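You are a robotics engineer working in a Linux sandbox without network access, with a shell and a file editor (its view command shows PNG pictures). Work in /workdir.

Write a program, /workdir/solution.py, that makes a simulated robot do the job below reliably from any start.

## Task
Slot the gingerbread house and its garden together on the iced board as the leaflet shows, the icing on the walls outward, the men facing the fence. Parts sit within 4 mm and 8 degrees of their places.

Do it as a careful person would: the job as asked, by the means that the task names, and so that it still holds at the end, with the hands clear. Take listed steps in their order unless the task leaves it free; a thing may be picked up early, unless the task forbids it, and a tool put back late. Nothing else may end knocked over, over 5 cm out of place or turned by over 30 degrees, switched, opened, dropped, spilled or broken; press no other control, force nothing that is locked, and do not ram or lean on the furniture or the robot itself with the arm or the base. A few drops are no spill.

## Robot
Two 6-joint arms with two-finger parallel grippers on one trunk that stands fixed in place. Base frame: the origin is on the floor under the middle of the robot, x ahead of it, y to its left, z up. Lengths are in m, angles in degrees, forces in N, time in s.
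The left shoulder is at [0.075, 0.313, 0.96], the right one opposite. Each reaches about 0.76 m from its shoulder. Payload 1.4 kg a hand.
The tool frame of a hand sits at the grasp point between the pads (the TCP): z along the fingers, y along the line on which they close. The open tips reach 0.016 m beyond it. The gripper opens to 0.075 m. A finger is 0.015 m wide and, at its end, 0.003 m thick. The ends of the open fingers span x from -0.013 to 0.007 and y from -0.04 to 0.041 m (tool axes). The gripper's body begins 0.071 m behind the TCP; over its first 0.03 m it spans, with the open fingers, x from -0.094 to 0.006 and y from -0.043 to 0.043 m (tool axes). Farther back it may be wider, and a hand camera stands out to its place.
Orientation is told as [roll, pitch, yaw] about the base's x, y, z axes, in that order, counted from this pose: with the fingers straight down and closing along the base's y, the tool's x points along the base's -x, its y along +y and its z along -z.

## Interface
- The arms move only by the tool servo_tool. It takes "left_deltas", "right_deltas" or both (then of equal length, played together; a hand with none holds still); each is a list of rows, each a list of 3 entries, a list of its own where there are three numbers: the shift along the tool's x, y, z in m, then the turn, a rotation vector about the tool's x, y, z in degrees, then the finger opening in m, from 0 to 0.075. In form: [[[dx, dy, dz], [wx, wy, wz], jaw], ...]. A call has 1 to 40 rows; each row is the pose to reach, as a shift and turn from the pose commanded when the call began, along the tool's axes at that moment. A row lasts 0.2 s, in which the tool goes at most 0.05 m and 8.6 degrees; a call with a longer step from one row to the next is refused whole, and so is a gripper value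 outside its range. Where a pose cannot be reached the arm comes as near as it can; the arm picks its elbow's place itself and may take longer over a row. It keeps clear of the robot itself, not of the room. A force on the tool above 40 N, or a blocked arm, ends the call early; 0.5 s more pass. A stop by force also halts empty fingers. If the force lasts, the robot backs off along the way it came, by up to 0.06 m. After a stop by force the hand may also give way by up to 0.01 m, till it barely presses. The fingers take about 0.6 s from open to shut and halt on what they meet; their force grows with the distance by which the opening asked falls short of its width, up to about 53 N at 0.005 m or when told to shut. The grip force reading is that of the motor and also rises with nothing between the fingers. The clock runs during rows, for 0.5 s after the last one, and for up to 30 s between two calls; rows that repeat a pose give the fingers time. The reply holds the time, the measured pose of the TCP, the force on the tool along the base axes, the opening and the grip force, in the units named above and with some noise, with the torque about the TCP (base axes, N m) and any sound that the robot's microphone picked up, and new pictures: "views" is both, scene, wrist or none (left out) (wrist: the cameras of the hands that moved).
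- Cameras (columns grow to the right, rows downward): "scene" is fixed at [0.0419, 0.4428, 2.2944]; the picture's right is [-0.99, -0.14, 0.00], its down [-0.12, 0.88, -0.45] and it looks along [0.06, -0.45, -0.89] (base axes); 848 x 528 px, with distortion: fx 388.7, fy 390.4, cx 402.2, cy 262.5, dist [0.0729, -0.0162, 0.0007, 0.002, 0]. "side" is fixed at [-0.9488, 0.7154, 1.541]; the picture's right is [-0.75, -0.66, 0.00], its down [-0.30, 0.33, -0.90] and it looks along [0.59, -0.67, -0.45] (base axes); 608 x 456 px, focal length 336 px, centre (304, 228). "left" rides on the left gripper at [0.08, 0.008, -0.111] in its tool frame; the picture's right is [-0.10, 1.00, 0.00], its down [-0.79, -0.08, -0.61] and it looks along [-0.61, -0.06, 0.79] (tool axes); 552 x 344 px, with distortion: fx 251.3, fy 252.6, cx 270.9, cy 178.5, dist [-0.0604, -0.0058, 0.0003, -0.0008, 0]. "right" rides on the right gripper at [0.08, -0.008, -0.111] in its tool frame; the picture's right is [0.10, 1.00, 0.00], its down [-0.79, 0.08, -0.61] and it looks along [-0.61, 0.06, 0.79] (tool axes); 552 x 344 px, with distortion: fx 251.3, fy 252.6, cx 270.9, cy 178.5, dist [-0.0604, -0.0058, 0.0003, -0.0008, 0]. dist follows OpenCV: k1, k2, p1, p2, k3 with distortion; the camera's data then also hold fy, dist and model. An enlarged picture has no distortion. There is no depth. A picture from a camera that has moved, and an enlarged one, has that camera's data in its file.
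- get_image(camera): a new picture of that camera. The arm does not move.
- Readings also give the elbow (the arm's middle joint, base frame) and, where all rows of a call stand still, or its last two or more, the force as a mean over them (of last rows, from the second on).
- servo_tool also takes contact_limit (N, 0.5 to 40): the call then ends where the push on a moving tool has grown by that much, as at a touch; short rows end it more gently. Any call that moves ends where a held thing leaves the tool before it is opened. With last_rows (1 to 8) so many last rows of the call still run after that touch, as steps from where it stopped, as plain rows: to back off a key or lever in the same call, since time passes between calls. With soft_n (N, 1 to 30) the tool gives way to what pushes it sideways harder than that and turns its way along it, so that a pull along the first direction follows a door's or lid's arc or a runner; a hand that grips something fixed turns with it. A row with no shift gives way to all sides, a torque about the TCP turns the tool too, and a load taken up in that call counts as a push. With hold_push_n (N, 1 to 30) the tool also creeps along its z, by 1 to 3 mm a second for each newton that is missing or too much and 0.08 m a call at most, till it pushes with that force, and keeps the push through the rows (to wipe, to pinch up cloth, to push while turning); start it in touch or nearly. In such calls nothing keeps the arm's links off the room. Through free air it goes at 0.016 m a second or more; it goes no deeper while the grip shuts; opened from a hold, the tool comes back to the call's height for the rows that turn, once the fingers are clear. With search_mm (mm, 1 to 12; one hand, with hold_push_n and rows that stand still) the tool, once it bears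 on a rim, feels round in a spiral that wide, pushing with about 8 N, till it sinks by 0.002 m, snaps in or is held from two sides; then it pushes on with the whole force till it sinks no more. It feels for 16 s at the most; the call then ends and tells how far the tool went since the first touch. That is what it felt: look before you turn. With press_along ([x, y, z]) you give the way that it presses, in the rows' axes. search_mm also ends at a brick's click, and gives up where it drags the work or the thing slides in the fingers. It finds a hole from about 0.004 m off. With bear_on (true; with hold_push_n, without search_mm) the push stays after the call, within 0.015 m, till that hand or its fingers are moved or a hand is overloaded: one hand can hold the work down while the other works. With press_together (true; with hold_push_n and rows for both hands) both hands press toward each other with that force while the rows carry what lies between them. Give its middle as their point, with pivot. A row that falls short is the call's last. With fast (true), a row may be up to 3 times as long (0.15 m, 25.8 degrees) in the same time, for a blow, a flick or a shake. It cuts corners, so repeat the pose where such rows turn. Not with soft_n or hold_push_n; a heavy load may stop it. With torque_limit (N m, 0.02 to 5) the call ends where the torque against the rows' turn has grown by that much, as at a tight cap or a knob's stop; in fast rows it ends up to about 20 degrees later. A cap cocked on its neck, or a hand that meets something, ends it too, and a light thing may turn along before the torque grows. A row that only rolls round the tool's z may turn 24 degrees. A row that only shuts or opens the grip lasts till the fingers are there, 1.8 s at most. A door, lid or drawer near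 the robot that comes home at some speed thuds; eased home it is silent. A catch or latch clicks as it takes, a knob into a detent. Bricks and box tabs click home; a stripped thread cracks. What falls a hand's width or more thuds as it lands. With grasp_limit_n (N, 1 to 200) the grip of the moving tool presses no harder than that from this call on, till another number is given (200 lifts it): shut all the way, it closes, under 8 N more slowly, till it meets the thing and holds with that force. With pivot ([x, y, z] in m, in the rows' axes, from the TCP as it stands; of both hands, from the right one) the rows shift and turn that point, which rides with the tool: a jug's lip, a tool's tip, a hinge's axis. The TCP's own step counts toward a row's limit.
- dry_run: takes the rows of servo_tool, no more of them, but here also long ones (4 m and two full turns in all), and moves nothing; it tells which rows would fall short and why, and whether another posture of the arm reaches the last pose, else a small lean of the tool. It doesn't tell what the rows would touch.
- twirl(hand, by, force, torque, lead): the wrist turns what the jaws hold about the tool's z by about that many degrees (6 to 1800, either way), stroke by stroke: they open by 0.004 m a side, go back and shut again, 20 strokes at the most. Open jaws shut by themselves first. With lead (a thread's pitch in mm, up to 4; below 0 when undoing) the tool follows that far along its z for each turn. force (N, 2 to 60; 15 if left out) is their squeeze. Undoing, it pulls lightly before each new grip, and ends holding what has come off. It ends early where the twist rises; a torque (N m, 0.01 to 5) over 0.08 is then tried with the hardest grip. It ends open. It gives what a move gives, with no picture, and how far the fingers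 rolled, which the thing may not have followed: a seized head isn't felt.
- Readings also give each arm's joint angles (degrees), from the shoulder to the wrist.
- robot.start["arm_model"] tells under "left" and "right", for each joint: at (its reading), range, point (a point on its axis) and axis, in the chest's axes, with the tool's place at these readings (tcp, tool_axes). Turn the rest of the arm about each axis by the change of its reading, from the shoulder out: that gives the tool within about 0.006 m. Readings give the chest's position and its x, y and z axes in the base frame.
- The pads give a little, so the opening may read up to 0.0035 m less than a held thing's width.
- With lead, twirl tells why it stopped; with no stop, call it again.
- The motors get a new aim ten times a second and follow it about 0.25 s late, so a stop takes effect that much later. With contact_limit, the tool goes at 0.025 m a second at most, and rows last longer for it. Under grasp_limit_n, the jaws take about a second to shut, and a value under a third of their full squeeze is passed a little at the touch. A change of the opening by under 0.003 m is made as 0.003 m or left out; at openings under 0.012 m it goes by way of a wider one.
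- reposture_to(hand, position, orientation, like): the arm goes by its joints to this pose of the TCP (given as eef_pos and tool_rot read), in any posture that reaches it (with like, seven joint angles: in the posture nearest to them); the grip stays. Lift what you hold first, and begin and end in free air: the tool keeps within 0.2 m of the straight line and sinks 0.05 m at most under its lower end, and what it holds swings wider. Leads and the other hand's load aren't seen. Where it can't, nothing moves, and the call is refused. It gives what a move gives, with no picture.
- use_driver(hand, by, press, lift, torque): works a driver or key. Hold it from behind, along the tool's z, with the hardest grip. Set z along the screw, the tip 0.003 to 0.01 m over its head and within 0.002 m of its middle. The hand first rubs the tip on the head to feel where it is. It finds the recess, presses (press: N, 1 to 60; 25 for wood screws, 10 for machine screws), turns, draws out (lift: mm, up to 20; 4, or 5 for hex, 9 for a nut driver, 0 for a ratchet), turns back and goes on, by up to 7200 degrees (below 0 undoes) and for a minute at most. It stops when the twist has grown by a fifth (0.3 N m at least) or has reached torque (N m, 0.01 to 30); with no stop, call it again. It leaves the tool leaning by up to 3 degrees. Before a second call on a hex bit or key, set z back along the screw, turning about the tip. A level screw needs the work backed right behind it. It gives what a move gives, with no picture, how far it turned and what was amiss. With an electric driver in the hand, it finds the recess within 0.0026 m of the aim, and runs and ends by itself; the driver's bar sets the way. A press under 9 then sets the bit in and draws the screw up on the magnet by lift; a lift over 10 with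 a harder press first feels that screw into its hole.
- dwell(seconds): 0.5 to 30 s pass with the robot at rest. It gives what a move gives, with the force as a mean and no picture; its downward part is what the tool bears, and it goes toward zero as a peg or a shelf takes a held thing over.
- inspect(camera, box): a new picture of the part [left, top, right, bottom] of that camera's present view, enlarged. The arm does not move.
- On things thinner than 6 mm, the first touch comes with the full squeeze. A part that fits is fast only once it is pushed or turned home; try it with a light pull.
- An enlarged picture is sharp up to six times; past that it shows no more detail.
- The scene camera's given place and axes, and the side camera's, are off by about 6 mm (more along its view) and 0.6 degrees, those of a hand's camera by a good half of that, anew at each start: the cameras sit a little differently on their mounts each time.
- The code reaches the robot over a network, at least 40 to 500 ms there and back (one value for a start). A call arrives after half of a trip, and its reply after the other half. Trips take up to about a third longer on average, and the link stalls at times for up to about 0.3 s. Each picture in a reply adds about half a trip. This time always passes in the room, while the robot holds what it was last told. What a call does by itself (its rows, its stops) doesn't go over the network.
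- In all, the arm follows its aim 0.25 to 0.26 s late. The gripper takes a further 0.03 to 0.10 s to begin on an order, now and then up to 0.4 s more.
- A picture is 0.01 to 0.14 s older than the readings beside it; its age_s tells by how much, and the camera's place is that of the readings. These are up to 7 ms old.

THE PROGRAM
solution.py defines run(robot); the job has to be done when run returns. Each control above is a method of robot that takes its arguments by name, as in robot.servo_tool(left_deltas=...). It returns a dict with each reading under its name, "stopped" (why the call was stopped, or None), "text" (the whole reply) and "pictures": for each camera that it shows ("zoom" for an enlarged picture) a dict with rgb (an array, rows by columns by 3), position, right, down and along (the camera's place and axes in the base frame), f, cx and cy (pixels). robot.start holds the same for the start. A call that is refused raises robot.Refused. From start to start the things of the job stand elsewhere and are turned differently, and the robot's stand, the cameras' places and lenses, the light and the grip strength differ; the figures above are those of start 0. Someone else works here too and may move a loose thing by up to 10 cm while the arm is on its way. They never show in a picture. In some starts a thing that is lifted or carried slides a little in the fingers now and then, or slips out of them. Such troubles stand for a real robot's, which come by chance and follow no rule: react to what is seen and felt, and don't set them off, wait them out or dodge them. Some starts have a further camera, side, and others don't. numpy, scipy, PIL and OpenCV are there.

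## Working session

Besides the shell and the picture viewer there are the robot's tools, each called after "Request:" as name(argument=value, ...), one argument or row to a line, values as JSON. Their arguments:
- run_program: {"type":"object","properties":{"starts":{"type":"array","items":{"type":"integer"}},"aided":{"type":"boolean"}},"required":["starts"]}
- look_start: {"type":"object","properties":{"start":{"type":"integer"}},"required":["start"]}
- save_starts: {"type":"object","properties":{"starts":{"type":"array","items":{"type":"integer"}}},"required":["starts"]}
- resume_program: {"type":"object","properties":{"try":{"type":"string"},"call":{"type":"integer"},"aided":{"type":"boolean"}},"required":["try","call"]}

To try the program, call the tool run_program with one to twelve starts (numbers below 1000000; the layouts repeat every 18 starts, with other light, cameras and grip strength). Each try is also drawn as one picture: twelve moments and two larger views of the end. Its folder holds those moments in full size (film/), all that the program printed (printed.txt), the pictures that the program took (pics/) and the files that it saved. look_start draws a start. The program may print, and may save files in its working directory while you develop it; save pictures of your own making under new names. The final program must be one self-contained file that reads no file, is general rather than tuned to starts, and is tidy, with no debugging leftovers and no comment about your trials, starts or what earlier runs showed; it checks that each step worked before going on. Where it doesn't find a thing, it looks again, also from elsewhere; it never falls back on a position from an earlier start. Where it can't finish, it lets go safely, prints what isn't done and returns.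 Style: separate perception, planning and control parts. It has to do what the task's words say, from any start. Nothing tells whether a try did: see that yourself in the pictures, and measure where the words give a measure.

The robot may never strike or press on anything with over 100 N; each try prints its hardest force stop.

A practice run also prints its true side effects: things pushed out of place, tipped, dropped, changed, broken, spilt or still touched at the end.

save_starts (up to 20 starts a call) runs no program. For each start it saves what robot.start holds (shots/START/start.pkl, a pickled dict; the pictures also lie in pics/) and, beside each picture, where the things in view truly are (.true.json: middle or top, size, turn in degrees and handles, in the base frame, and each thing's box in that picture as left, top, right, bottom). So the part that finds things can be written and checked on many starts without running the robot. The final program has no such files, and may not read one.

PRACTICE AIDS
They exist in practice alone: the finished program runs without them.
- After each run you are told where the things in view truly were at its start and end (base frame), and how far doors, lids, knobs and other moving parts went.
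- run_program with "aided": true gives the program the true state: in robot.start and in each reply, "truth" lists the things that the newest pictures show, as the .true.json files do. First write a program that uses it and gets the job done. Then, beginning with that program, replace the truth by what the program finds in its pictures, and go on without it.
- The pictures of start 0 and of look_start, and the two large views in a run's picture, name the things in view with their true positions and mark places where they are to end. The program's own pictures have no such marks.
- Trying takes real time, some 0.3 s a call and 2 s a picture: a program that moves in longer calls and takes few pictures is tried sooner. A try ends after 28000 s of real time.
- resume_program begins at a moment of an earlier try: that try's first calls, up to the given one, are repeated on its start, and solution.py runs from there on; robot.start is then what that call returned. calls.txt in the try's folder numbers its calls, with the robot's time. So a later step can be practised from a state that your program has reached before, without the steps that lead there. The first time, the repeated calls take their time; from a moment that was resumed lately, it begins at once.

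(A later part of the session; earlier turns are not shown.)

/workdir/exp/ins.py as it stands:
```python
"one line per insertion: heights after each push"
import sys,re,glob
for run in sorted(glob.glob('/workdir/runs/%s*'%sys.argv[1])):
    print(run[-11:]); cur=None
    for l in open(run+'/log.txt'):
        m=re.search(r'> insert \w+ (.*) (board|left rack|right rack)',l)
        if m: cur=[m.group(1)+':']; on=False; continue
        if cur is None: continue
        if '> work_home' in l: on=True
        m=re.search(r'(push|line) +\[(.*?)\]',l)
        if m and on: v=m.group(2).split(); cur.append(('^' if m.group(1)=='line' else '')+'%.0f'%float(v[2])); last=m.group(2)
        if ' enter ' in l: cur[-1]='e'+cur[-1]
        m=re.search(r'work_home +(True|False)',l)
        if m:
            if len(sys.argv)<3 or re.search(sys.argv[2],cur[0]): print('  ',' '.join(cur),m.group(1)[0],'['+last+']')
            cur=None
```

```bash
cd /workdir && cat src/b_kit.py
```

```text
# ======================================================================================
# The kit: shapes of its parts, and their places in the racks and on the board (mm)
# ======================================================================================
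# A biscuit's frame: origin in the middle of its foot, x along it, z up, icing toward -y.
# The board's frame: origin in the middle of its top, x along it, the fence toward -y.
# A rack's frame: origin on its top under the gable, axes as those of the biscuits in it.

WHITE, WOOD, GINGER, RED, GREEN, CANDY, STRIPE, BLACK = range(8)
THICK = 7.0
SLOT = 8.0
SLOT_DEPTH = 12.0
ROOF_PITCH = 40 * DEG
APEX = 125.0


def mirrored(half):
    return [*half, *((-x, y) for x, y in half[::-1] if x != 0)]


def rectangle(x, y, width, depth):
    return [(x + a * width / 2, y + b * depth / 2) for a, b in ((-1, -1), (1, -1), (1, 1), (-1, 1))]


def arc(x, y, radius, first=0, last=345, count=24):
    return [(x + radius * np.cos(a), y + radius * np.sin(a)) for a in np.linspace(first, last, count) * DEG]


def biscuit(half, holes=(), colour=GINGER):
    return Shape(Prism(mirrored(half), holes, "y", -THICK / 2, THICK / 2, colour))


def on_slope(down, out):
    """The point of a gable's outline that lies so far down from its apex and so far out from its slope."""
    cos, sin = np.cos(ROOF_PITCH), np.sin(ROOF_PITCH)
    return down * cos + out * sin, APEX - down * sin + out * cos


def gable(holes):
    peg = [on_slope(*p) for p in ((30.5, 0), (30.5, 7), (28, 10), (21, 10), (18.5, 7), (18.5, 0))]
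    return biscuit([(55, 0), (56, 2), (56, 78), (44.2, 87.9), (44.2, 48), (35.8, 48), (35.8, 84), (34.5, 96),
                    *peg, (0, APEX)], holes)


def rack_shape(side, slots):
    holes = [arc(side * x, y, 6.7) if length is None else rectangle(side * x, y, length, SLOT)
             for x, y, length in slots]
    return Shape(Prism(rectangle(side * 45, -110, 240, 280), holes, "z", -17, 0, WOOD))


DOOR_GABLE = gable([mirrored([(12, 12), *arc(0, 47, 12, 0, 90, 4)[:-1], (0, 59)])])
WINDOW_GABLE = gable([])
WALL = biscuit([(30.6, 0), (31.8, 4), (31.8, 36), (40.2, 36), (40.2, 4), (41.4, 0), (52, 0), (52, 72)])
DOOR = biscuit([(11.5, 0), (12.5, 2), *arc(0, 44.5, 12.5, 0, 90, 5)[:-1], (0, 57)], colour=RED)
SHORT_TREE = biscuit([(13, 0), (14, 2), (14, 20), (28, 20), (17.5, 44), (22.5, 44), (12, 68), (5.4, 68),
                      (4.2, 64), (4.2, 44)], colour=GREEN)
TALL_TREE = biscuit([(4.2, 32), (4.2, 4), (5.4, 0), (14, 0), (14, 8), (28, 8), (17.5, 32), (22.5, 32), (12, 56),
                     (17, 56), (0, 86)], colour=GREEN)
MAN = biscuit([(15, 0), (16, 2), (16, 16), (14.5, 18), (9.5, 42), (20, 42), (24, 45), (25, 49), (24, 53), (20, 56),
               (6, 56), *arc(0, 66.5, 11.5, -40, 90, 7)[:-1], (0, 78)], [[(-3, 17), (3, 17), (0, 27)]])
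FENCE = biscuit([(37, 0), (38, 2), (38, 36), (28.5, 46), (19, 36), (9.5, 46), (0, 36)])
POST = Shape(Prism(arc(0, 0, 6), [], "z", 0, 60, CANDY))
RIDGE_STICK = Shape(Prism(arc(0, 0, 6), [], "x", -50, 50, CANDY))
# A roof's frame: origin in the middle of its underside, x toward the eave, y along the ridge.
ROOF_HOLE, KNOB = -20.0, -5.0
ROOF = Shape(Prism(rectangle(0, 0, 86, 112), [rectangle(ROOF_HOLE, y, 14.3, 9.2) for y in (-36, 36)], "z", 0, THICK,
                   GINGER),
             Prism(arc(KNOB, 0, 10), [], "z", THICK, 20, RED), Prism(arc(KNOB, 0, 8), [], "z", 20, 23, RED))

BOARD_SLOTS = [(0, 76, 113.4, SLOT), (0, 4, 113.4, SLOT), (19, -17, SLOT, 26.2), (-108, 35, 29.2, SLOT),
               (108, 20, 33.2, SLOT), (-70, -45, 33.2, SLOT), (-88, -90, 77.4, SLOT), (88, -90, 77.4, SLOT)]
BOARD = Shape(Prism([p for x, y, a in ((128, 98, 0), (-128, 98, 90), (-128, -98, 180), (128, -98, 270))
                     for p in arc(x, y, 12, a, a + 90, 4)],
                    [rectangle(*slot) for slot in BOARD_SLOTS] + [arc(x, -90, 6.7) for x in (-28, 28)],
                    "z", -SLOT_DEPTH, 0, WHITE))
RACK_SLOTS = [(0, 0, 114), (0, -60, 106), (115, -60, 33.2), (-15, -115, 78), (135, -115, None), (115, 0, 29.5)]
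RACKS = {"left": rack_shape(1, RACK_SLOTS + [(70, -115, 26.5)]), "right": rack_shape(-1, RACK_SLOTS)}
# The room that the fingers leave to the rails of the ridge stick's cradle, on the right rack.
CRADLE = Shape(Prism(rectangle(-115, -195, 30, 60), [], "z", -17, 10, WOOD), spacing=10)


# Where the fingers can pinch a slab to slide it: x, y, the width between them, and how high their tips are.
BOARD_HANDLES = [(0, 40, 64, -9), (-40, 40, 64, -9), (40, 40, 64, -9), (-70, -67.5, 37, -9), (-70, -102, 16, -9),
                 (70, -102, 16, -9)]
RACK_HANDLES = [(5, -115, THICK, 8), (30, -30, 52, -9), (5, -87.5, 47, -9)]


class Slab(Body):
    """The board or a rack: it lies loose on the table, its top `height` above it."""

    def __init__(self, name, shape, height, handles):
        super().__init__(name, shape)
        self.height, self.handles = height * MM, np.array(handles) * MM
        self.found, self.lay_at = False, None

    def covers(self, point):
        local = apply(inverse(self.world), point)[:2]
        return bool(((local > self.shape.box[0, :2]) & (local < self.shape.box[1, :2])).all())


class Slant:
    """A way into an opening: one corner of the foot goes first, set back from its place, and is then slid up to
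    one side of the opening after another. Each slide is given by its heading, the corner's distance from the
    part's middle that way, the setback, and the angle by which the part leans that way."""

    def __init__(self, *slides):
        heading, reach, setback, lean = np.array(slides, float).reshape(-1, 4).T[..., None]
        self.ways = np.c_[np.cos(heading * DEG), np.sin(heading * DEG), 0 * heading]
        self.corner, self.setbacks = (self.ways * reach * MM).sum(0), self.ways * setback * MM
        self.turn = (np.cross(UP, self.ways) * lean * DEG).sum(0)


def corners_first(foot):
    """The four slants of a small biscuit with a foot of this half width."""
    tip = np.arctan(1.75 / foot) / DEG + 1
    return [Slant((across, THICK / 2, 3.5, 8), (along, foot, 2.5, tip)) for across in (90, 270) for along in (0, 180)]


EDGES_FIRST = [Slant((across, THICK / 2, 3.5, 8)) for across in (90, 270)]


class Kind:
    """How one kind of part is held and put in (mm, degrees).

    spots: where (x, z) the fingers may take it; width and squeeze: what is then between them, and with what force.
    headings, tilt: turns of the hand about the part's z, and its greatest lean. The fingers keep `room` from other
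    things; below 0 their tips may graze what the part lies on. turns, rolls: turns about its z and its x that leave
    it as it was. It comes down along its z: it is clear of everything `rise` above its place, and meets its
    opening `entry` above it, at one of the `slants`; where it sticks, it is tried at the `pecks` (x, y) beside that.
    joint: the point at which it meets the parts under it. play: the spread of its pose when it is in its place.
    lean: how far it leans once it has tipped in its slot.
    """

    def __init__(self, shape, spots, slants=(Slant(),), width=THICK, squeeze=18, headings=(0, 180), tilt=55, room=1,
                 turns=(0,), rolls=(0,), rise=22, entry=SLOT_DEPTH, pecks=((2, 0), (-2, 0)), joint=(0, 0, 34),
                 play=((0.5, 0.5, 0.4), (2, 0.4, 0.5)), lean=0):
        self.shape, self.slants, self.squeeze, self.play = shape, slants, squeeze, spread(*map(np.array, play))
        self.width, self.room, self.rise, self.entry = width * MM, room * MM, rise * MM, entry * MM
        self.pecks = np.array([(x, y, 0) for x, y in ((0, 0), *pecks)]) * MM
        self.joint, self.lean = np.array(joint) * MM, lean * DEG
        self.turns = np.array([pose(yaw=turn * DEG, roll=roll * DEG) for turn in turns for roll in rolls])
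        self.grips = np.array([placed(x, 0, z, heading) @ pose(pitch=lean * DEG) @ FINGERS_DOWN
                               for x, z in spots for heading in headings for lean in range(-tilt, tilt + 1, 5)])
        self.lying = [self._lying(turn) for turn in ((0,) if shape in (ROOF, RIDGE_STICK) else (90, -90)[:3 - len(turns[:2])])]
        self.bearings = np.arange(0, 180 if shape in (POST, RIDGE_STICK) else 360, 10) * DEG

    def _lying(self, roll):
        """The part's pose when it lies, rolled by so much, on the middle of a level frame."""
        T = pose(roll=roll * DEG)
        corners = apply(T, self.shape.box)
        return shifted(T, -np.r_[corners[:, :2].mean(0), corners[:, 2].min()])

    def leanings(self):
        """The poses, from its seat, in which the part may be left leaning."""
        return [pose(z=0.006) @ pose(roll=side * self.lean) @ pose(z=-0.006) for side in (-1, 1) if self.lean]

    def hangings(self):
        """The poses, from its seat, in which it may be left too high: all of it, or either end."""
        depth, size = min(self.entry, SLOT_DEPTH * MM), np.ptp(self.shape.box, axis=0)[:2]
        tip = np.eye(3)[1 - size.argmax()] * min(depth / size.max(), 8 * DEG)
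        return [pose(z=depth), *(from_step(np.r_[UP * depth / 2, side * tip]) for side in (0, -1, 1))]


class Part(Body):
    """A piece of the kit. `home` is its place in its hand's rack and `goal` its place on the board, where it may
    rest on other parts. `seat` is the place in which it now sits, if any."""

    def __init__(self, name, kind, hand, home, goal, rests_on=()):
        super().__init__(name, kind.shape)
        self.kind, self.hand, self.goal, self.rests_on = kind, hand, goal, rests_on
        self.lies = self.shape in (ROOF, RIDGE_STICK)
        self.home = placed(SIDES[hand] * home[0], *home[1:])
        self.found, self.lost_at = False, None
        self.seat = None if self.lies else self.home

    @property
    def fitted(self):
        return self.seat is not None and self.parent.shape is BOARD

    @property
    def middle(self):
        return apply(self.world, self.shape.box.mean(0))

    def follows(self):
        """The shift by which the parts that it rests on have taken its goal along."""
        point = apply(self.goal, self.kind.joint)
        moves = [apply(each.local @ inverse(each.seat), point) - point for each in self.rests_on if each.fitted]
        return np.mean(moves or [0 * point], axis=0) * [1, 1, 0]

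    def misplacement(self):
        """How far its middle is from that of its seat, and the turn between them, in the seat's axes."""
        off, middle = inverse(self.seat) @ self.local, self.shape.box.mean(0)
        return apply(off, middle) - middle, to_step(off)[3:]

    def is_down(self):
        shift, turn = self.misplacement()
        return abs(shift[2]) < 0.003 and np.linalg.norm(shift) < 0.009 and np.linalg.norm(turn) < 8 * DEG

    def sits(self):
        shift, turn = self.misplacement()
        upright = abs(turn[0]) < self.kind.lean / 2 or not self.kind.lean
        return np.linalg.norm(shift) < 0.003 and np.linalg.norm(turn) < 5 * DEG and upright


def kit_parts():
    """All parts, in the order in which the leaflet puts them together."""
    either_way, any_way, foot = (0, 180), range(0, 360, 15), -SLOT_DEPTH
    door_gable, window_gable = (Kind(shape, [(0, 113)], EDGES_FIRST, lean=3.5) for shape in (DOOR_GABLE, WINDOW_GABLE))
    wall = Kind(WALL, [(0, 66), (-12, 66), (12, 66)], [Slant((90, 0, 1, 0))], rise=94, entry=44,
                pecks=[(x, 0) for x in (1.8, -1.8, 3.4, -3.4)], play=((0.8, 0.6, 0.6), (1.2, 0.6, 0.6)))
    door = Kind(DOOR, [(0, 52), (-5, 52), (5, 52), (-9, 50), (9, 50)], corners_first(11.5), turns=either_way)
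    roof = Kind(ROOF, [(KNOB, 23)], width=20, squeeze=13, headings=any_way, tilt=40, rise=24, entry=10,
                pecks=[(0, y) for y in (1.5, -1.5, 0, 2.8, -2.8)], joint=(ROOF_HOLE, 0, 8),
                play=((1.2, 2.5, 0.8), (0.7, 1.2, 0.8)))
    stick = Kind(RIDGE_STICK, [(x, 11) for x in (0, -18, 18, -38, 38)], width=12, tilt=30, room=-2.5, turns=either_way,
                 rolls=(0, -10, 10, -20, 20), rise=20, entry=4, pecks=(), play=((3, 1, 1), (0, 1, 1)))
    short_tree = Kind(SHORT_TREE, [(0, 48)], corners_first(13), turns=either_way)
    tall_tree = Kind(TALL_TREE, [(0, 76)], turns=either_way, rise=66, entry=56,
                     pecks=((1.6, 1.6), (-1.6, -1.6), (1.6, -1.6), (-1.6, 1.6)), play=((0.8, 0.8, 0.5), (1.5, 1.5, 2)))
    man = Kind(MAN, [(0, 68)], corners_first(15))
    fence = Kind(FENCE, [(0, 35)], EDGES_FIRST, turns=either_way)
    post = Kind(POST, [(0, 52)], [Slant((heading, 6, 3, 14)) for heading in range(0, 360, 45)], width=12,
                headings=any_way, tilt=30, turns=any_way, pecks=((0, 1.5), (0, -1.5)),
                play=((0.5, 0.5, 1), (2.5, 2.5, 0)))
    slope = placed(0, 0, APEX + foot) @ pose(pitch=ROOF_PITCH) @ placed(24.5 - ROOF_HOLE, 0)
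    gables = [Part("door gable", door_gable, "left", (0, 0, foot), placed(0, 4, foot)),
              Part("window gable", window_gable, "right", (0, 0, foot), placed(0, 76, foot, 180))]
    roofs = [Part("left roof", roof, "left", (0, -190, 0, 0), placed(0, 40, 0, 180) @ slope, gables),
             Part("right roof", roof, "right", (0, -190, 0, 0), placed(0, 40) @ slope, gables)]
    trunk = Part("short tree", short_tree, "left", (115, 0, foot), placed(-108, 35, foot))
    return [
        *gables,
        Part("left wall", wall, "left", (0, -60, foot), placed(-40, 40, 0, -90), gables),
        Part("right wall", wall, "right", (0, -60, foot), placed(40, 40, 0, 90), gables),
        Part("door", door, "left", (70, -115, foot), placed(19, -17, foot, 90)),
        *roofs,
        Part("ridge stick", stick, "right", (115, -195, 6, 90), placed(0, 40, APEX + foot + 7, 90)),
        trunk,
        Part("tall tree", tall_tree, "right", (115, 0, foot), placed(-108, 35, 0, 90), [trunk]),
        Part("left man", man, "left", (115, -60, foot), placed(-70, -45, foot)),
        Part("right man", man, "right", (115, -60, foot), placed(108, 20, foot)),
        Part("left fence", fence, "left", (-15, -115, foot), placed(-88, -90, foot)),
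        Part("right fence", fence, "right", (-15, -115, foot), placed(88, -90, foot)),
        Part("left post", post, "left", (135, -115, foot), placed(-28, -90, foot)),
        Part("right post", post, "right", (135, -115, foot), placed(28, -90, foot))]
```

```bash
cd /workdir && cat src/e_planning.py; cat exp/trace.py exp/snap.py
```

```text
# ======================================================================================
# Planning
# ======================================================================================

TRAVEL_ROOM = 0.025
BERTHS = {GRIPPER: 0.04, TRUNK.shape: 0.012}
# The arms reach every slot of a rack at this x or nearer, and of the board when it lies about like this.
RACK_X, RIGHT_RACK_Y = 0.5, -0.33
BOARD_X, BOARD_Y, BOARD_YAW = 0.35, -0.05, -72 * DEG


class Planner:
    """Chooses grips, viewpoints and routes that the arms can reach and that keep clear of everything."""

    def __init__(self, world):
        self.world, self.random = world, np.random.default_rng(0)
        self.hands = [arm.tool for arm in world.arms.values()]

    def room(self, points, skip=(), more=()):
        """How far each point is from the nearest thing, the table or the back of the work area; 4 cm at most."""
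        world, flat = self.world, points.reshape(-1, 3)
        height = flat[:, 2] - world.table
        room = np.minimum(height - world.unseen, world.back + height / 4 - flat[:, 0]).clip(max=0.04)
        for body in [*world.scene(), world.cradle, TRUNK, *more]:
            if body not in skip:
                local, (low, high) = apply(inverse(body.world), flat), body.shape.box
                outside, berth = np.maximum(low - local, local - high), BERTHS.get(body.shape, 0)
                near = np.flatnonzero((outside < room[:, None] + berth).all(1))
                if len(near):
                    distance = outside[near].max(1) if isinstance(body, Slab) else body.shape.distance(local[near])
                    room[near] = np.minimum(room[near], distance - berth)
        return room.reshape(points.shape[:-1])

    def _clear(self, T, opening, lift, skip):
        """The least room that a hand has at a pose and on its way from there along `lift`."""
        poses = shifted(np.array([T] * 3), np.outer([0, 0.4, 1], lift))
        return self.room(apply(poses, gripper_points(opening)), skip + self.hands).min()

    @staticmethod
    def reach_down(part):
        """How high above its grip the hand is clear of a part that it is about to take."""
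        return part.shape.box[1, 2] - part.kind.grips[0, 2, 3] + 0.022

    def choose_grip(self, arm, part, goals):
        """The best grip for taking the part and putting it at one of the goals: (score, grip, goal, opening)."""
        kind, grips = part.kind, part.kind.grips
        picks = part.world @ grips
        pick_lift = UP * self.reach_down(part)
        pick_margin = np.minimum(arm.margin(arm.solve(picks)), arm.margin(arm.solve(shifted(picks, pick_lift))) + 3)
        places = goals[:, None] @ grips
        rise = goals[0, :3, 2] * kind.rise
        place_margin = np.minimum(arm.margin(arm.solve(places)), arm.margin(arm.solve(shifted(places, rise))))
        margin = np.minimum(pick_margin, place_margin)
        lean = np.arccos(np.minimum(-grips[:, 2, 2], 1)) / DEG
        travel = np.abs(arm.solve(places) - arm.solve(picks)).sum(-1)
        off_centre = np.abs(grips[:, 0, 3] - grips[0, 0, 3])
        upright = goals[:, None, :3, 2] @ goals[0, :3, 2]
        score = np.minimum(margin, 16) - 0.12 * lean - 80 * off_centre - 0.5 * travel + 30 * (upright - 1)
        openings, best = {}, None
        for goal, grip in zip(*np.unravel_index(np.argsort(-score, axis=None), score.shape)):
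            if margin[goal, grip] < 2 or (best and score[goal, grip] < best[0]):
                continue
            if grip not in openings:
                clear = (width for width in kind.width + np.array([0.024, 0.016, 0.01])
                         if all(self._clear(picks[grip], each, pick_lift, [part]) > kind.room
                                for each in (kind.width, width)))
                openings[grip] = next(clear, None)
            if openings[grip]:
                room = self._clear(places[goal, grip], kind.width + RELEASE, rise, [part]) - kind.room
                value = score[goal, grip] - 1200 * max(0.005 - room, 0)
                if room > 0 and (not best or value > best[0]):
                    best = value, grips[grip], goals[goal], openings[grip]
        return best

    @staticmethod
    def nearest_goal(arm, part, slab, place):
        """Of the ways in which a held part may sit in a place on a slab, the one that the arm reaches best."""
        goals = place @ part.kind.turns
        tools = slab.world @ goals @ inverse(arm.hold.local @ part.local)
        return goals[np.argmax(np.minimum(arm.margin(arm.solve(tools)), 16) - 10 * tools[:, 2, 2])]

    def choose_slant(self, seating, attempt):
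        """The slant at which a held part best enters its opening; at a later attempt the next best that will do."""
        arm, part = seating.arm, seating.part
        hand, skip = self.hand_points(arm), [part, seating.slab, *self.hands, *part.rests_on]

        def ease(slant):
            poses = np.array([seating.slanted(slant, part.kind.entry + up, 1.25) for up in (0, 0.012)])
            margin, room = arm.margin(arm.solve(poses)).min(), self.room(apply(poses, hand), skip).min()
            seen = np.abs(slant.ways @ seating.held[0, :3]).max(initial=0)
            return min(margin, 10) + min(2 * room / MM, 10) + 4 * seen if margin > 2 and room > 0 else margin - 30
        ranked = sorted(((ease(slant), number) for number, slant in enumerate(part.kind.slants)), reverse=True)
        usable = [number for value, number in ranked if value > ranked[0][0] - 8]
        return part.kind.slants[usable[attempt % len(usable)]]

    def working_place(self, slab, slack):
        """The way to a place at which the arms reach all of a slab, or None if it lies within `slack` of that."""
        world, (x, y, z), yaw = self.world, slab.world[:3, 3], yaw_of(slab.world)
        if slab is not world.board:
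            aside = max(RIGHT_RACK_Y, slab.lay_at[1, 3] - 0.035) if slab is world.racks["right"] else y
            return None if x < RACK_X + slack and y < aside + slack else [pose(min(x, RACK_X), min(y, aside), z, yaw)]
        racks = list(world.racks.values())
        middles = np.linspace(*(rack.world[:3, 3] for rack in racks), 200)
        middles[:, 0], middles[:, 2] = max(BOARD_X, world.front + 0.01), z
        free = np.min([rack.shape.distance(apply(inverse(rack.world), middles)) for rack in racks], axis=0)
        middle = middles[np.argmax(np.minimum(free, 0.178) - 0.05 * np.abs(middles[:, 1] - BOARD_Y))]
        if np.abs([x - middle[0] - 0.005, y - middle[1], 0.3 * wrap(yaw - BOARD_YAW)]).max() < slack:
            return None
        return [pose(*middle, turn) for turn in (yaw, BOARD_YAW)]

    @staticmethod
    def stages(slab, way):
        """Poses of a slab, a short step apart, from where it lies through the poses of a way."""
        poses = [slab.world]
        for goal in way:
            start = poses[-1]
            shift, turn = goal[:3, 3] - start[:3, 3], wrap(yaw_of(goal) - yaw_of(start))
            count = 1 + int(max(np.linalg.norm(shift) / 0.015, abs(turn) / (8 * DEG)))
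            poses += [pose(*(start[:3, 3] + shift * k / count), yaw_of(start) + turn * k / count)
                      for k in range(1, count + 1)]
        return np.array(poses)

    def in_the_way(self, slab, stages):
        """The loose things that sliding a slab would push, drag or set rolling."""
        things = []
        for part in self.world.parts:
            if part.found and part.seat is None and part.parent in (None, *self.world.slabs) and not self.at_home(part):
                rides = part.shape is ROOF and part.parent is slab and part.world[2, 2] > np.cos(4 * DEG)
                local = apply(np.linalg.inv(stages), apply(part.world, part.shape.sparse))[..., :2]
                outside = np.maximum(slab.shape.box[0, :2] - local, local - slab.shape.box[1, :2]).max(-1)
                if outside.min() < 0.015 and not rides:
                    things.append(part)
        return things

    def at_home(self, part):
        home = self.world.racks[part.hand].world @ part.home @ part.kind.turns
        return min(np.abs(gap(T, part.world) / spread(8, 10)).max() for T in home) < 1

    def choose_handle(self, slab, stages):
        """An arm, its grip on a slab, the width and opening for it, and how many of the stages it can reach."""
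        options = []
        for x, y, width, tips in slab.handles:
            opening = width + (0.005 if tips < 0 else 0.02)
            if tips > 0 and self.room(apply(slab.world, np.array([[x, y, tips]])), [slab])[0] > 0:
                continue
            for heading in (0, np.pi):
                for lean in np.arange(-45, 46, 7.5) * DEG:
                    grip = pose(x, y, 0, heading) @ pose(pitch=lean) @ FINGERS_DOWN
                    grip[2, 3] = tips - apply(grip, gripper_points(opening))[:, 2].min()
                    for arm in (each for each in self.world.arms.values() if each.load is None):
                        poses = stages @ grip
                        margins = np.minimum(*(arm.margin(arm.solve(shifted(poses, UP * up))) for up in (0, 0.05)))
                        count = int(np.cumprod(margins > 6).sum())
                        if count > min(3, len(stages) - 1):
                            off_centre = np.linalg.norm([x, y] - slab.shape.box[:, :2].mean(0))
                            score = (100 * count / len(stages) + min(margins[:count].min(), 20) - 0.15 * abs(lean) / DEG
                                     - 60 * off_centre + 100 * width)
                            options.append((score, arm, grip, width, opening, count))
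        for _, arm, grip, width, opening, count in sorted(options, key=lambda option: -option[0]):
            riders = [body for body in self.world.scene() if body.hangs_on(slab)]
            if self._clear(stages[0] @ grip, opening, UP * 0.05, [slab]) > 0.002 and all(
                    self._clear(T @ grip, opening, UP * 0.05, riders) > 0.004 for T in stages[:count:3]):
                return arm, grip, width, opening, count
        raise Setback(f"no hand gets a hold on the {slab.name}")

    def choose_showing(self, arm):
        """Joint angles at which the held part hangs clear over the front of the board and faces the other hand."""
        x, y, z = self.world.board.world[:3, 3] + [-0.05, 0.07 * arm.side, 0]
        poses = np.array([pose(x, y, z + up, -arm.side * turn * DEG, -lean * DEG) @ FINGERS_DOWN
                          for up in (0.12, 0.15, 0.18, 0.21) for lean in (10, 25, 40) for turn in (0, 25)])
        room = self.room(apply(poses, self.hand_points(arm)), [arm.load, *self.hands]).min(1)
        return arm.solve(poses[np.argmax(np.minimum(arm.margin(arm.solve(poses)), 12) + 600 * room)])

    def choose_view(self, arm, lens, points, distance, along=UP, used=(), avoid=(), backdrop=None):
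        """Joint angles from which the camera sees most of the points, from about this distance, from a new side,
        as nearly as may be along a line, and with enough of a slab as a backdrop."""
        random, count, centre = self.random, 8000, points.mean(0)
        angles = random.uniform([-25, -60, -180], [25, 25, 180], (count, 3))
        poses = np.array([FINGERS_DOWN] * count)
        poses[:, :3, :3] = Rotation.from_euler("xyz", angles, degrees=True).as_matrix() @ FINGERS_DOWN[:3, :3]
        rays = unit(random.uniform([-0.6, -0.5, 1], [0.6, 0, 1], (count, 3))) * distance
        aims = apply(arm.camera.local, rays * random.uniform(0.8, 1.2, (count, 1)))
        poses[:, :3, 3] = centre - (poses[:, :3, :3] @ aims[..., None])[..., 0]
        other = next(each for each in self.world.arms.values() if each is not arm)
        poses = poses[(arm.margin(arm.solve(poses)) > 7) & (arm.side * (poses[:, 1, 3] - other.tool.world[1, 3]) > 0.07)]
        poses = poses[self.apart(arm, arm.solve(poses)) > 0.04]
        hand, skip = self.hand_points(arm), [arm.tool, arm.load]
        poses = poses[self.room(apply(poses, hand[::12]), skip, avoid).min(1, initial=1) > TRAVEL_ROOM]
        joints, cameras = arm.solve(poses), poses @ arm.camera.local
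        sight = unit(centre - cameras[:, :3, 3])

        def shown(targets):
            return lens.shows(lens.pixels(apply(np.linalg.inv(cameras), targets)), 15)
        seen = shown(points)
        score = 0.5 * np.abs(sight @ along) - 0.03 * np.abs(joints - arm.joints).sum(1) - (sight[:, 2] > -0.4)
        if backdrop is not None:
            score += 0.7 * rising(shown(apply(backdrop.world, backdrop.shape.sparse)).mean(1), 0.1, 0.6)
        for earlier in used:
            score -= 0.5 * rising(sight @ unit(centre - earlier), np.cos(25 * DEG), 1)
        blockers = [body for body in self.world.scene()
                    if body not in (arm.tool, other.load) and not isinstance(body, Slab)]
        order = np.argsort(-score - seen.mean(1))[:300]
        score = [score[k] + (seen[k] & ~hidden(cameras[k, :3, 3], points, blockers)).mean() for k in order]
        for k in order[np.argsort(score)[::-1]]:
            if self.room(apply(poses[k], hand), skip, avoid).min() > TRAVEL_ROOM:
                return joints[k]
        raise Setback("there is no place to look from")

    def apart(self, arm, joints):
        """For an array of joint angles, about how much room there is between the arm and the other one."""
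        def spine(side, joints):
            hand = apply(tool_pose(side, joints), np.array([[-44, 0, -130], [-44, 0, -80], [85, 0, -122]]) * MM)
            return np.concatenate([forearm(side, joints), hand], -2)
        other = next(each for each in self.world.arms.values() if each is not arm)
        offsets = spine(arm.side, joints)[:, :, None] - spine(other.side, other.joints)
        return np.linalg.norm(offsets, axis=-1).min((1, 2), initial=1) - 0.09

    @staticmethod
    def hand_points(arm):
        """Points over the gripper and over what it holds, in the tool's frame."""
        points = gripper_points(max(arm.jaw, arm.opening))[::2]
        if arm.load is None:
            return points
        return np.vstack([points, apply(arm.hold.local @ arm.load.local, arm.load.shape.sparse)])

    def route(self, arm, goal):
        """Joint angles, a set for each row, that lead to the goal over everything in the way."""
        ends, points = np.array([arm.joints, goal]), self.hand_points(arm)
        skip = [arm.load, arm.tool]
        poses = tool_pose(arm.side, ends)
        at_ends = apply(poses, points)
        room_at_ends = self.room(at_ends, skip)
        inward = unit((ARM_BASE * [1, arm.side, 1] - poses[:, :3, 3]) * [1, 1, 0])
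        detours = [(0, 0, 0), (4, 0, 0), (3, 5, 0), (9, 0, 0), (6, 0, 5), (12, 0, 3), (10, 0, 9)]
        best = -np.inf, None, False
        for pair in sorted(((a, b) for a in detours for b in detours), key=np.sum):
            up, back, near = np.array(pair).T[..., None] / 100
            over = arm.within_range(joint_angles(arm.side, shifted(poses, up * UP - back * poses[:, :3, 2] + near * inward)))
            path = self._rows(arm, [ends[0], *over, ends[1]])
            along = apply(tool_pose(arm.side, np.vstack([path, (path[1:] + path[:-1]) / 2])), points)
            room = self.room(along, skip)
            wanted = (room_at_ends[:, None] + 0.3 * np.linalg.norm(along - at_ends[:, None], axis=-1)).min(0)
            off_trunk = trunk_room(arm.side, np.vstack([ends, path]) - arm.offsets)
            slack = min((room - np.minimum(wanted, TRAVEL_ROOM)).min(), off_trunk.min() - min(*off_trunk[:2], 0.015))
            if slack > best[0]:
                best = slack, path, room.min() > min(room_at_ends.min(), 0.004) - 0.002
            if slack > -0.002:
                break
        if not best[2]:
            raise Setback("there is no clear way")
        return best[1]

    @staticmethod
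    def _rows(arm, corners):
        rows = []
        for start, end in zip(corners, corners[1:]):
            poses = tool_pose(arm.side, np.linspace(start, end, 9))
            steps = np.array([gap(A, B) for A, B in zip(poses, poses[1:])])
            count = 8 * max(np.linalg.norm(steps[:, :3], axis=1).max() / 0.03,
                            np.linalg.norm(steps[:, 3:], axis=1).max() / (6.5 * DEG))
            rows += list(np.linspace(start, end, int(count + 0.95) + 1)[1:])
        return np.array(rows + [corners[-1]])


# ---------- development tracing (not part of the final file) ----------
import time, traceback, pickle, os
np.set_printoptions(precision=1, suppress=True, linewidth=200)
LOG = open('log.txt', 'w', buffering=1); DEV = dict(t=0, n=0, B=None, goal=None, calls=0, depth=0)
_print = print
def log(*a): _print('%5.0f' % DEV['t'], ' ' * DEV['depth'], *a, file=LOG)
def mmdeg(s): return '[%s]' % ' '.join('%.1f' % v for v in np.r_[s[:3] / MM, s[3:] / DEG])
def overlay(pic, contours, name, k=2):
    im = cv2.resize(np.clip(pic.rgb, 0, 255).astype('u1'), None, fx=k, fy=k, interpolation=cv2.INTER_CUBIC)
    for c in contours:
        if c.picture is pic and len(c.points):
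            for p, m, s, cr in zip(c.pixels(), c.misfit(), c.strength, c.crease):
                col = ((0, 200, 255) if cr else (0, 255, 0)) if s > 0.1 and abs(m) < 1.3 else (255, 0, 255)
                cv2.circle(im, (int((p[0] * k - .5) * 16), int((p[1] * k - .5) * 16)), 16, col, -1, cv2.LINE_AA, 4)
    cv2.imwrite('o_%s.jpg' % name, im[:, :, ::-1], [1, 85])
def traced(cls, name, after=None, before=None):
    f = getattr(cls, name)
    def g(self, *a, **k):
        names = ' '.join(x.name for x in a if hasattr(x, 'name'))
        if before: log('>', name, names); before(self, *a)
        t = time.process_time(); DEV['depth'] += 1
        try: r = f(self, *a, **k)
        finally: DEV['depth'] -= 1
        if after:
            s = after(self, r, *a)
            if s is not None: log(name, names, s, '(%.1fs)' % (time.process_time() - t) if time.process_time() - t > .6 else '')
        return r
    setattr(cls, name, g)
_fit_init = Fit.__init__
def fit_init(self, pictures, *a, **k): _fit_init(self, pictures, *a, **k); DEV['fit'] = self; self.pictures = pictures; self.pic_list = pictures
Fit.__init__ = fit_init
_enl = Eyes.enlarged
def enlarged(self, arm, points): DEV['zoom'] = _enl(self, arm, points); return DEV['zoom']
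Eyes.enlarged = enlarged
def shot(arm, tag, extra=()):
    DEV['n'] += 1; B = DEV['B']; scene = B.world.scene(); z = DEV.get('zoom')
    for pic, end in ((B.eyes.latest[arm], ''), (z, '_z')):
        if pic is None or pic.camera is not arm.camera: continue
        cs = [Contour(pic, b, scene) for b in scene if b.shape is not GRIPPER]
        for c in cs: c.match(3)
        overlay(pic, cs, '%03d_%s%s' % (DEV['n'], tag, end))
        if end: DEV['zoom'] = None
    return '#%d' % DEV['n']
def err(arm):
    if arm.load is None or DEV['goal'] is None: return None
    return mmdeg(gap(DEV['slab'].world @ DEV['goal'], arm.load.world))
def slabs(s): return '%.3f %.3f %.1f' % (*s.world[:2, 3], yaw_of(s.world) / DEG)
_read = Arm.read
import re
def read(self, reply):
    if reply is not DEV.get('reply') and 'text' in reply:
        odd = [l for l in reply['text'].splitlines() if not re.match(r'(time_s|left_|right_|chest|picture|(left|right) joints allow|$)', l)]
        if odd and DEV['B']: log('TEXT', odd)
    _read(self, reply); DEV['t'] = reply['time_s']; DEV['calls'] += 1; DEV['reply'] = reply
Arm.read = read
traced(Eyes, '_fit_slab', lambda s, r, *a: DEV.setdefault('q', []).append('%.2f' % r.score))
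traced(Eyes, '_fit_lying', lambda s, r, *a: DEV.setdefault('q', []).append('%.2f' % r.score))
_best = best_of
def best_of(fits):
    f = _best(fits); DEV['best'] = f.score if f else 0; return f
def quals(): return ','.join(DEV.pop('q', []))
traced(Eyes, 'track', lambda s, r, arm, slab: '%s %s %s res %s' % (r, quals(), slabs(slab), mmdeg(to_step(arm.residual))) + ('' if r else shot(arm, 'track')))
traced(Eyes, 'find', lambda s, r, arm, slab, *a: '%s %s %s %s %s' % (r, quals(), slabs(slab), arm.offsets / DEG, shot(arm, 'find')))
traced(Eyes, 'find_loose', lambda s, r, arm, part, *a: '%s %s %s z%.3f %s' % (r, quals(), slabs(part), part.world[2, 3], shot(arm, 'loose')))
traced(Eyes, 'refit_loose', lambda s, r, arm, part, *a: '%s %s>%.2f %s z%.3f tilt %.0f %s' % (r, quals(), DEV['best'], slabs(part), part.world[2, 3], np.arccos(min(1, abs(part.world[2, 2]))) / DEG, shot(arm, 'refit')))
traced(Eyes, 'refit_seated', lambda s, r, arm, part: '%s %.2f %s %s' % (r, DEV['fit'].score, mmdeg(gap(part.seat, part.local)), '' if r else shot(arm, 'refit')))
traced(Eyes, 'examine', lambda s, r, arm, part: '%.2f %s %s %s' % (r, mmdeg(np.r_[part.misplacement()]), 'sits' if part.sits() else 'OFF', shot(arm, 'exam')))
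traced(Eyes, 'align', lambda s, r, arm, w, part, *a: '%s %.2f hold %s %s %s %s' % (r, DEV['fit'].quality(part) if part in DEV['fit'].tallies else -1, mmdeg(to_step(arm.hold.local)), ' '.join(mmdeg(gap(p.seat, p.local)) for p in part.rests_on if p.fitted), shot(arm, 'align'), shot(w, 'watch') if w else ''))
traced(Seating, 'set_straight', lambda s, r, *a: mmdeg(gap(s.tool(s.height()), s.arm.tool.world)))
traced(Builder, 'verify', None, lambda s, *a: None)
traced(Seating, 'enter', lambda s, r: '%s corner %s aim %s' % (r, s.offset() / MM, s.aim[:2] / MM))
traced(Arm, 'push', lambda s, r, *a: err(s))
traced(Arm, 'line', lambda s, r, *a: err(s))
traced(Arm, 'pinch', lambda s, r, *a: '%.1f' % (s.opening / MM))
traced(Arm, 'set_jaw', lambda s, r, *a: '%.1f' % (s.opening / MM))
traced(Planner, 'choose_grip', lambda s, r, *a: r and 'score %.1f lean %.0f open %.0f' % (r[0], np.arcsin(r[1][2, 0]) / DEG, r[3] / MM))
traced(Planner, 'choose_view', lambda s, r, *a: '')
traced(Seating, 'work_home', lambda s, r: r, lambda s: None)
traced(Builder, 'insert', lambda s, r, *a: DEV.update(goal=None), lambda s, arm, part, slab, goal: DEV.update(goal=goal, slab=slab))
traced(Builder, 'carry', lambda s, r, *a: 'done', lambda s, *a: None)
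traced(Builder, 'slide', lambda s, r, slab, way: slabs(slab), lambda s, slab, way: log('  from', slabs(slab), 'to', way[-1][:2, 3] * 1e3))
traced(Planner, 'choose_handle', lambda s, r, *a: '%s %s lean %.0f n %d' % (r[0].name, r[1][:3, 3] * 1e3, np.arcsin(r[1][2, 0]) / DEG, r[4]))
def print(*a): _print(*a); log('PRINT', *a)
SN = open('snaps.pkl', 'wb')
class Counted:
    def __init__(s, r): s.r, s.n, s.start, s.Refused = r, 0, r.start, r.Refused
    def __getattr__(s, name):
        def f(**k):
            s.n += 1; r = getattr(s.r, name)(**k)
            if name in ('get_image', 'inspect'): DEV['pic'] = s.n; snap('pic', call=s.n, cam=k['camera'], zoom=name == 'inspect')
            return r
        return f
def snap(tag, **k): pickle.dump(dict(tag=tag, t=DEV['t'], n=DEV['n'], at=DEV['B'].eyes.robot.n, s=snap_take(DEV['B']), **k), SN); SN.flush()
traced(Builder, 'grasp', None, lambda s, arm, part, *a: snap('pick', part=part.name))
def run(robot):
    robot = Counted(robot); B = DEV['B'] = Builder(robot); t0 = time.time()
    try: main(B)
    except Exception: log(traceback.format_exc()); print(traceback.format_exc().splitlines()[-1])
    print('t %.0f calls %d real %.0f cpu %.0f' % (DEV['t'], DEV['calls'], time.time() - t0, time.process_time()), 'fitted:', ''.join('0?1'[int(p.fitted) + int(p.fitted and p.sits())] for p in B.world.parts))
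def main(B): B.build()
JL = []
_follow = Arm.follow
def follow(self, path):
    m0 = self.motors.copy(); j0 = self.joints.copy(); way = _follow(self, path)
    JL.append(dict(t=DEV['t'], h=self.name, m0=m0, m=self.motors.copy(), c=self.command.copy(), way=way, want=path[-1] - j0, miss=self.joints - path[-1], n=len(path), load=self.load is not None, lag=self.lag.copy()))
    pickle.dump(JL, open('joints.pkl', 'wb')); return way
Arm.follow = follow
# ---------- development snapshots ----------
def snap_objects(B):
    W = B.world; A = list(B.arms.values())
    return [W, W.estimator, *W.slabs, *W.parts, *A, *(x for a in A for x in (a.tool, a.camera, a.hold))]
SNAP_KEYS = 'front back unseen state covariance local parent found lost_at seat lay_at offsets residual play lag motors command jaw squeeze load way_out opening hand'.split()
def snap_take(B):
    O = snap_objects(B); ids = {id(o): i for i, o in enumerate(O)}
    enc = lambda v: ('ref', ids[id(v)]) if id(v) in ids else ('arr', v.tolist()) if isinstance(v, np.ndarray) else ('val', v if v is None or isinstance(v, (str, bool)) else float(v))
    return dict(o=[{k: enc(v) for k, v in vars(o).items() if k in SNAP_KEYS} for o in O], bal=[b.tolist() for b in B.eyes.balance.values()])
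def snap_put(B, s):
    O = snap_objects(B)
    for o, d in zip(O, s['o']):
        for k, (t, v) in d.items(): k == 'fitted' or setattr(o, k, O[v] if t == 'ref' else np.array(v) if t == 'arr' else v)
    for a, b in zip(B.arms.values(), s['bal']): B.eyes.balance[a] = np.array(b)
```

```bash
cd /workdir && ls runs/027_start14 | grep -v '^o_' && python exp/ins.py 027 'post|roof|stick' | cut -c1-220
```

```text
calls.txt
film
film.png
joints.pkl
log.txt
pics
printed.txt
snaps.pkl
solution.py
027_start12
   left roof: ^19 ^14 8 2 T [1.9 2.0 1.5 0.3 -0.4 -0.0]
   right roof: ^20 14 ^13 ^13 10 10 9 ^14 10 9 9 ^17 12 7 4 1 T [-0.3 2.1 1.2 0.3 -0.1 0.1]
   ridge stick: ^16 11 6 3 2 -2 T [-2.4 -0.5 -1.5 -0.1 0.5 0.0]
   left post: ^20 e9 9 8 ^21 ^18 e10 9 8 ^21 e10 10 9 F [-0.7 -0.5 9.2 0.3 0.3 0.0]
   left post: ^23 18 e11 ^19 e11 ^17 ^17 ^17 e12 F [4.6 -1.4 11.6 0.3 -1.3 0.1]
   left post: ^25 22 ^21 ^18 e13 ^18 e13 ^18 e12 F [4.8 -1.2 12.4 0.2 -1.3 0.1]
   left post: ^20 e3 1 T [-0.6 0.4 0.8 -0.1 0.2 -0.1]
   right post: ^22 ^17 e11 ^18 ^18 e12 ^18 e10 9 8 F [-0.9 -0.3 7.8 0.3 0.2 0.0]
027_start14
   left roof: ^21 16 ^15 ^15 10 5 1 T [0.5 -0.9 1.0 -0.1 0.0 -0.1]
   right roof: ^22 18 ^15 11 6 1 T [-0.2 -0.4 1.2 0.1 -0.1 -0.3]
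   ridge stick: ^17 13 ^11 4 4 -1 T [-1.0 -0.2 -1.4 -0.0 0.1 -0.1]
   left post: ^19 e13 ^19 e13 ^19 e12 F [-1.1 -1.2 12.3 0.4 0.1 0.0]
   left post: ^22 ^18 e20 ^19 e20 ^19 e20 F [-8.6 14.4 20.4 3.2 1.0 1.3]
   left post: ^19 e12 ^20 e12 ^20 e12 F [2.7 -4.5 11.5 -0.3 -0.8 -0.0]
   left post: ^28 21 e14 ^19 e15 ^19 e14 F [6.6 -2.7 14.3 -0.1 -1.6 0.2]
   left post: ^20 e12 ^18 e12 ^19 e12 F [3.5 4.7 11.7 1.5 -0.7 -0.6]
   right post: ^19 e10 9 8 ^16 e10 8 8 ^16 ^18 e12 F [1.0 -2.2 12.4 -0.1 0.3 0.1]
   right post: ^19 e11 ^18 e12 ^19 e12 F [-2.2 -1.3 12.1 0.2 0.0 0.2]
   right post: ^21 ^19 e12 ^18 e9 8 7 ^19 e12 F [0.8 -2.2 11.9 -0.4 0.4 0.1]
   right post: ^25 20 e14 ^18 e13 ^19 e14 F [-2.1 -2.3 13.7 -0.4 1.3 0.0]
   right post: ^24 19 e6 1 T [0.2 0.6 1.4 -0.0 0.0 0.1]
027_start17
   ridge stick: ^18 13 10 5 0 T [0.6 -0.2 0.3 0.0 -0.2 -0.1]
   left roof: ^23 18 ^14 ^14 10 8 7 ^15 9 5 2 T [-0.1 -0.0 1.9 -0.1 -0.1 0.0]
   right roof: ^19 14 ^15 ^14 11 10 9 ^15 ^15 10 8 7 ^14 ^13 ^16 10 9 8 ^14 9 9 8 ^14 ^15 8 4 1 T [0.6 1.1 0.8 0.4 0.0 -0.5]
   ridge stick: ^15 10 7 1 T [1.1 -0.7 1.4 -0.2 -0.3 -0.1]
   left post: ^16 ^20 e11 ^11 ^12 ^13 e10 ^10 ^11 ^12 e11 F [0.1 -1.0 10.6 0.9 1.1 -0.4]
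   left post: ^18 e8 7 7 ^9 ^10 ^10 e8 8 6 ^9 ^13 ^24 e8 7 6 F [0.9 -0.9 5.8 0.6 -0.2 -0.3]
   right post: ^20 e10 8 8 ^10 ^10 ^20 e9 8 8 ^10 ^19 e10 9 8 F [-0.0 -0.2 8.4 0.3 -0.0 -0.2]
/027_start3
   ridge stick: ^22 18 11 6 2 2 T [-3.7 -0.7 1.7 -0.1 0.9 0.2]
   left roof: ^24 18 ^14 ^15 10 7 7 6 ^15 ^14 ^15 12 10 9 ^15 ^14 ^15 10 8 8 ^14 ^14 ^14 10 9 9 ^16 ^15 ^15 11 9 8 ^18 ^17 ^16 11 9 6 1 T [-0.5 -2.4 1.2 -0.1 0.0 0.1]
   right roof: ^24 20 17 13 8 4 1 T [1.1 0.1 0.8 0.2 -0.1 -0.5]
   ridge stick: ^23 19 18 11 8 6 2 2 T [-2.5 -0.8 1.7 -0.1 0.5 0.0]
   left post: ^20 e8 7 6 ^21 ^16 ^19 e12 ^18 e8 8 8 F [-2.5 -3.1 7.6 -0.3 0.4 0.2]
   right post: ^20 e11 ^16 ^18 e11 ^17 ^18 e11 F [0.2 -0.6 11.0 0.3 0.4 0.2]
   right post: ^24 20 e11 ^20 e11 ^19 e11 F [0.2 -1.7 11.0 0.1 0.2 0.3]
   right post: ^22 ^18 e9 9 9 ^11 ^11 ^11 e10 9 9 ^11 ^22 ^16 e10 9 9 F [-0.8 0.9 8.6 0.3 0.2 -0.3]
/027_start6
   ridge stick: ^20 15 10 4 0 T [0.7 0.2 0.2 0.0 -0.1 -0.3]
   left roof: ^20 14 9 3 -1 T [-0.1 0.3 -0.8 -0.1 -0.0 0.0]
   left roof: ^21 16 ^14 ^15 10 9 9 ^15 10 8 5 3 1 T [-0.6 -1.9 0.7 0.2 0.1 -0.4]
   right roof: ^21 17 11 8 3 0 T [0.8 1.7 0.3 0.1 -0.0 -0.3]
   ridge stick: ^16 10 6 1 T [-0.4 -0.2 1.0 0.0 -0.0 0.0]
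   left post: ^18 e9 9 8 ^9 ^9 ^11 e9 9 8 ^11 ^11 ^11 e10 9 7 7 6 F [0.3 -0.0 6.3 0.4 -0.2 0.0]
   right post: ^22 19 e11 ^14 ^20 e11 ^19 ^18 e11 F [0.5 0.2 10.7 0.5 0.2 -0.1]
   right post: ^21 ^19 e10 ^20 e10 ^19 e10 F [-0.1 -0.5 10.4 0.8 -0.2 -0.1]
   right post: ^19 e10 8 8 ^16 ^19 e9 9 8 ^15 ^20 e10 9 9 F [-0.2 1.0 8.6 0.8 0.1 -0.1]
/027_start9
   left roof: ^23 18 ^14 ^15 10 5 1 T [-0.3 -0.6 0.8 0.0 0.0 0.0]
   right roof: ^21 16 ^16 10 5 1 T [0.9 -1.0 0.8 0.1 0.0 -0.6]
   ridge stick: ^15 12 8 4 1 T [1.0 0.9 1.0 0.2 -0.2 0.4]
   left post: ^20 e11 ^12 ^12 ^12 e11 ^23 18 e11 F [0.6 -0.9 10.8 0.5 -0.2 -0.2]
   left post: ^21 e10 9 9 ^19 ^19 e11 ^20 ^18 e9 9 8 F [-0.1 -1.9 8.4 0.0 0.0 -0.3]
   left post: ^23 22 ^22 ^21 e29 ^24 22 ^22 ^21 e14 ^21 e22 F [-9.7 7.8 22.0 2.6 1.6 1.0]
   left post: ^19 e11 ^12 ^14 ^13 e10 ^12 ^13 ^13 e10 F [7.6 3.0 10.2 1.6 -1.5 -0.7]
   left post: ^20 e4 -0 T [-0.1 -1.4 -0.4 -0.4 -0.0 -0.1]
   right post: ^22 ^18 e11 ^11 ^11 ^20 e10 ^12 ^12 ^21 e11 F [0.9 -1.1 11.0 -0.0 0.1 0.1]
   right post: ^21 ^19 e14 ^19 e11 ^12 ^12 ^13 e11 F [1.1 -1.2 10.6 0.0 -0.1 -0.2]
   right post: ^22 ^18 e11 ^21 ^19 e12 ^19 e14 F [1.0 -3.9 14.1 -0.5 -0.5 0.0]
   right post: ^21 e9 7 7 ^16 ^18 e9 8 8 ^17 ^19 e9 8 8 F [-0.4 -2.1 7.9 -0.1 0.1 -0.1]
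```

```bash
cd /workdir && for s in 14 17 9; do echo == $s; grep -E "examine (left|right) (left roof|right roof|ridge stick)|PRINT" runs/027_start$s/log.txt | cut -c1-150; done
```

```text
== 14
  211  PRINT left wall: the left arm stopped (it fell short)
  410   examine left left roof 0.80 [-0.5 -1.5 -0.0 0.1 0.0 -0.4] sits #39 
  464   examine right right roof 0.98 [0.7 -1.1 0.2 0.4 0.3 -0.3] sits #44 
  502   examine left ridge stick 0.93 [-0.8 -0.1 0.1 -0.0 -0.1 -0.1] sits #48 
  886  PRINT left post: it does not go in
  916  PRINT left post: it does not go in
  949  PRINT left post: it does not go in
  979  PRINT left post: it does not go in
 1018  PRINT stow: it does not go in
 1071  PRINT right post: it does not go in
 1104  PRINT right post: it does not go in
 1140  PRINT right post: it does not go in
 1172  PRINT right post: it does not go in
 1210  PRINT t 1210 calls 507 real 1822 cpu 106 fitted: 1111111111111100
== 17
   60   PRINT ridge stick: the fingers have met something
  525  PRINT left roof: the left arm stopped (stopped in row 8 (left hand): the held thing left the tool; the commanded pose is now the measured one)
  588   examine left left roof 0.94 [0.1 -0.9 0.1 -0.3 0.2 0.1] sits #49 
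  612  PRINT right roof: the right arm stopped (stopped in row 7 (right hand): the held thing left the tool; the commanded pose is now the measured on
  698   examine right right roof 0.94 [0.4 1.2 0.3 0.1 -0.0 -0.0] sits #57 
  731   examine left ridge stick 0.93 [-1.4 0.1 -0.6 0.0 0.2 0.1] sits #61 
  798  PRINT short tree: it does not go in
 1022  PRINT right man: it does not go in
 1062  PRINT right man: it does not go in
 1272  PRINT left post: it does not go in
 1446  PRINT right rack: the fingers have met something
 1476  PRINT t 1476 calls 687 real 2199 cpu 126 fitted: 1?11111111111111
== 9
  148  PRINT door gable: it does not go in
  407  PRINT door: it does not go in
  434  PRINT door: it does not go in
  448  PRINT door: the board has been moved
  466  PRINT door: it does not go in
  556   examine left left roof 0.90 [-0.3 -1.3 -0.0 -0.6 -0.5 0.3] sits #47 
  609   examine right right roof 0.94 [1.0 -1.0 0.3 0.1 0.4 0.0] sits #52 
  651   examine left ridge stick 0.90 [1.0 -0.0 -0.0 -0.0 -0.2 -0.1] sits #56 
 1051  PRINT left post: it does not go in
 1092  PRINT left post: the left arm stopped (it fell short)
 1131  PRINT left post: it does not go in
 1162  PRINT left post: it does not go in
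 1253  PRINT right post: it does not go in
 1299  PRINT right post: it does not go in
 1341  PRINT right post: it does not go in
 1416  PRINT t 1416 calls 601 real 2257 cpu 125 fitted: 1111011111111101
```

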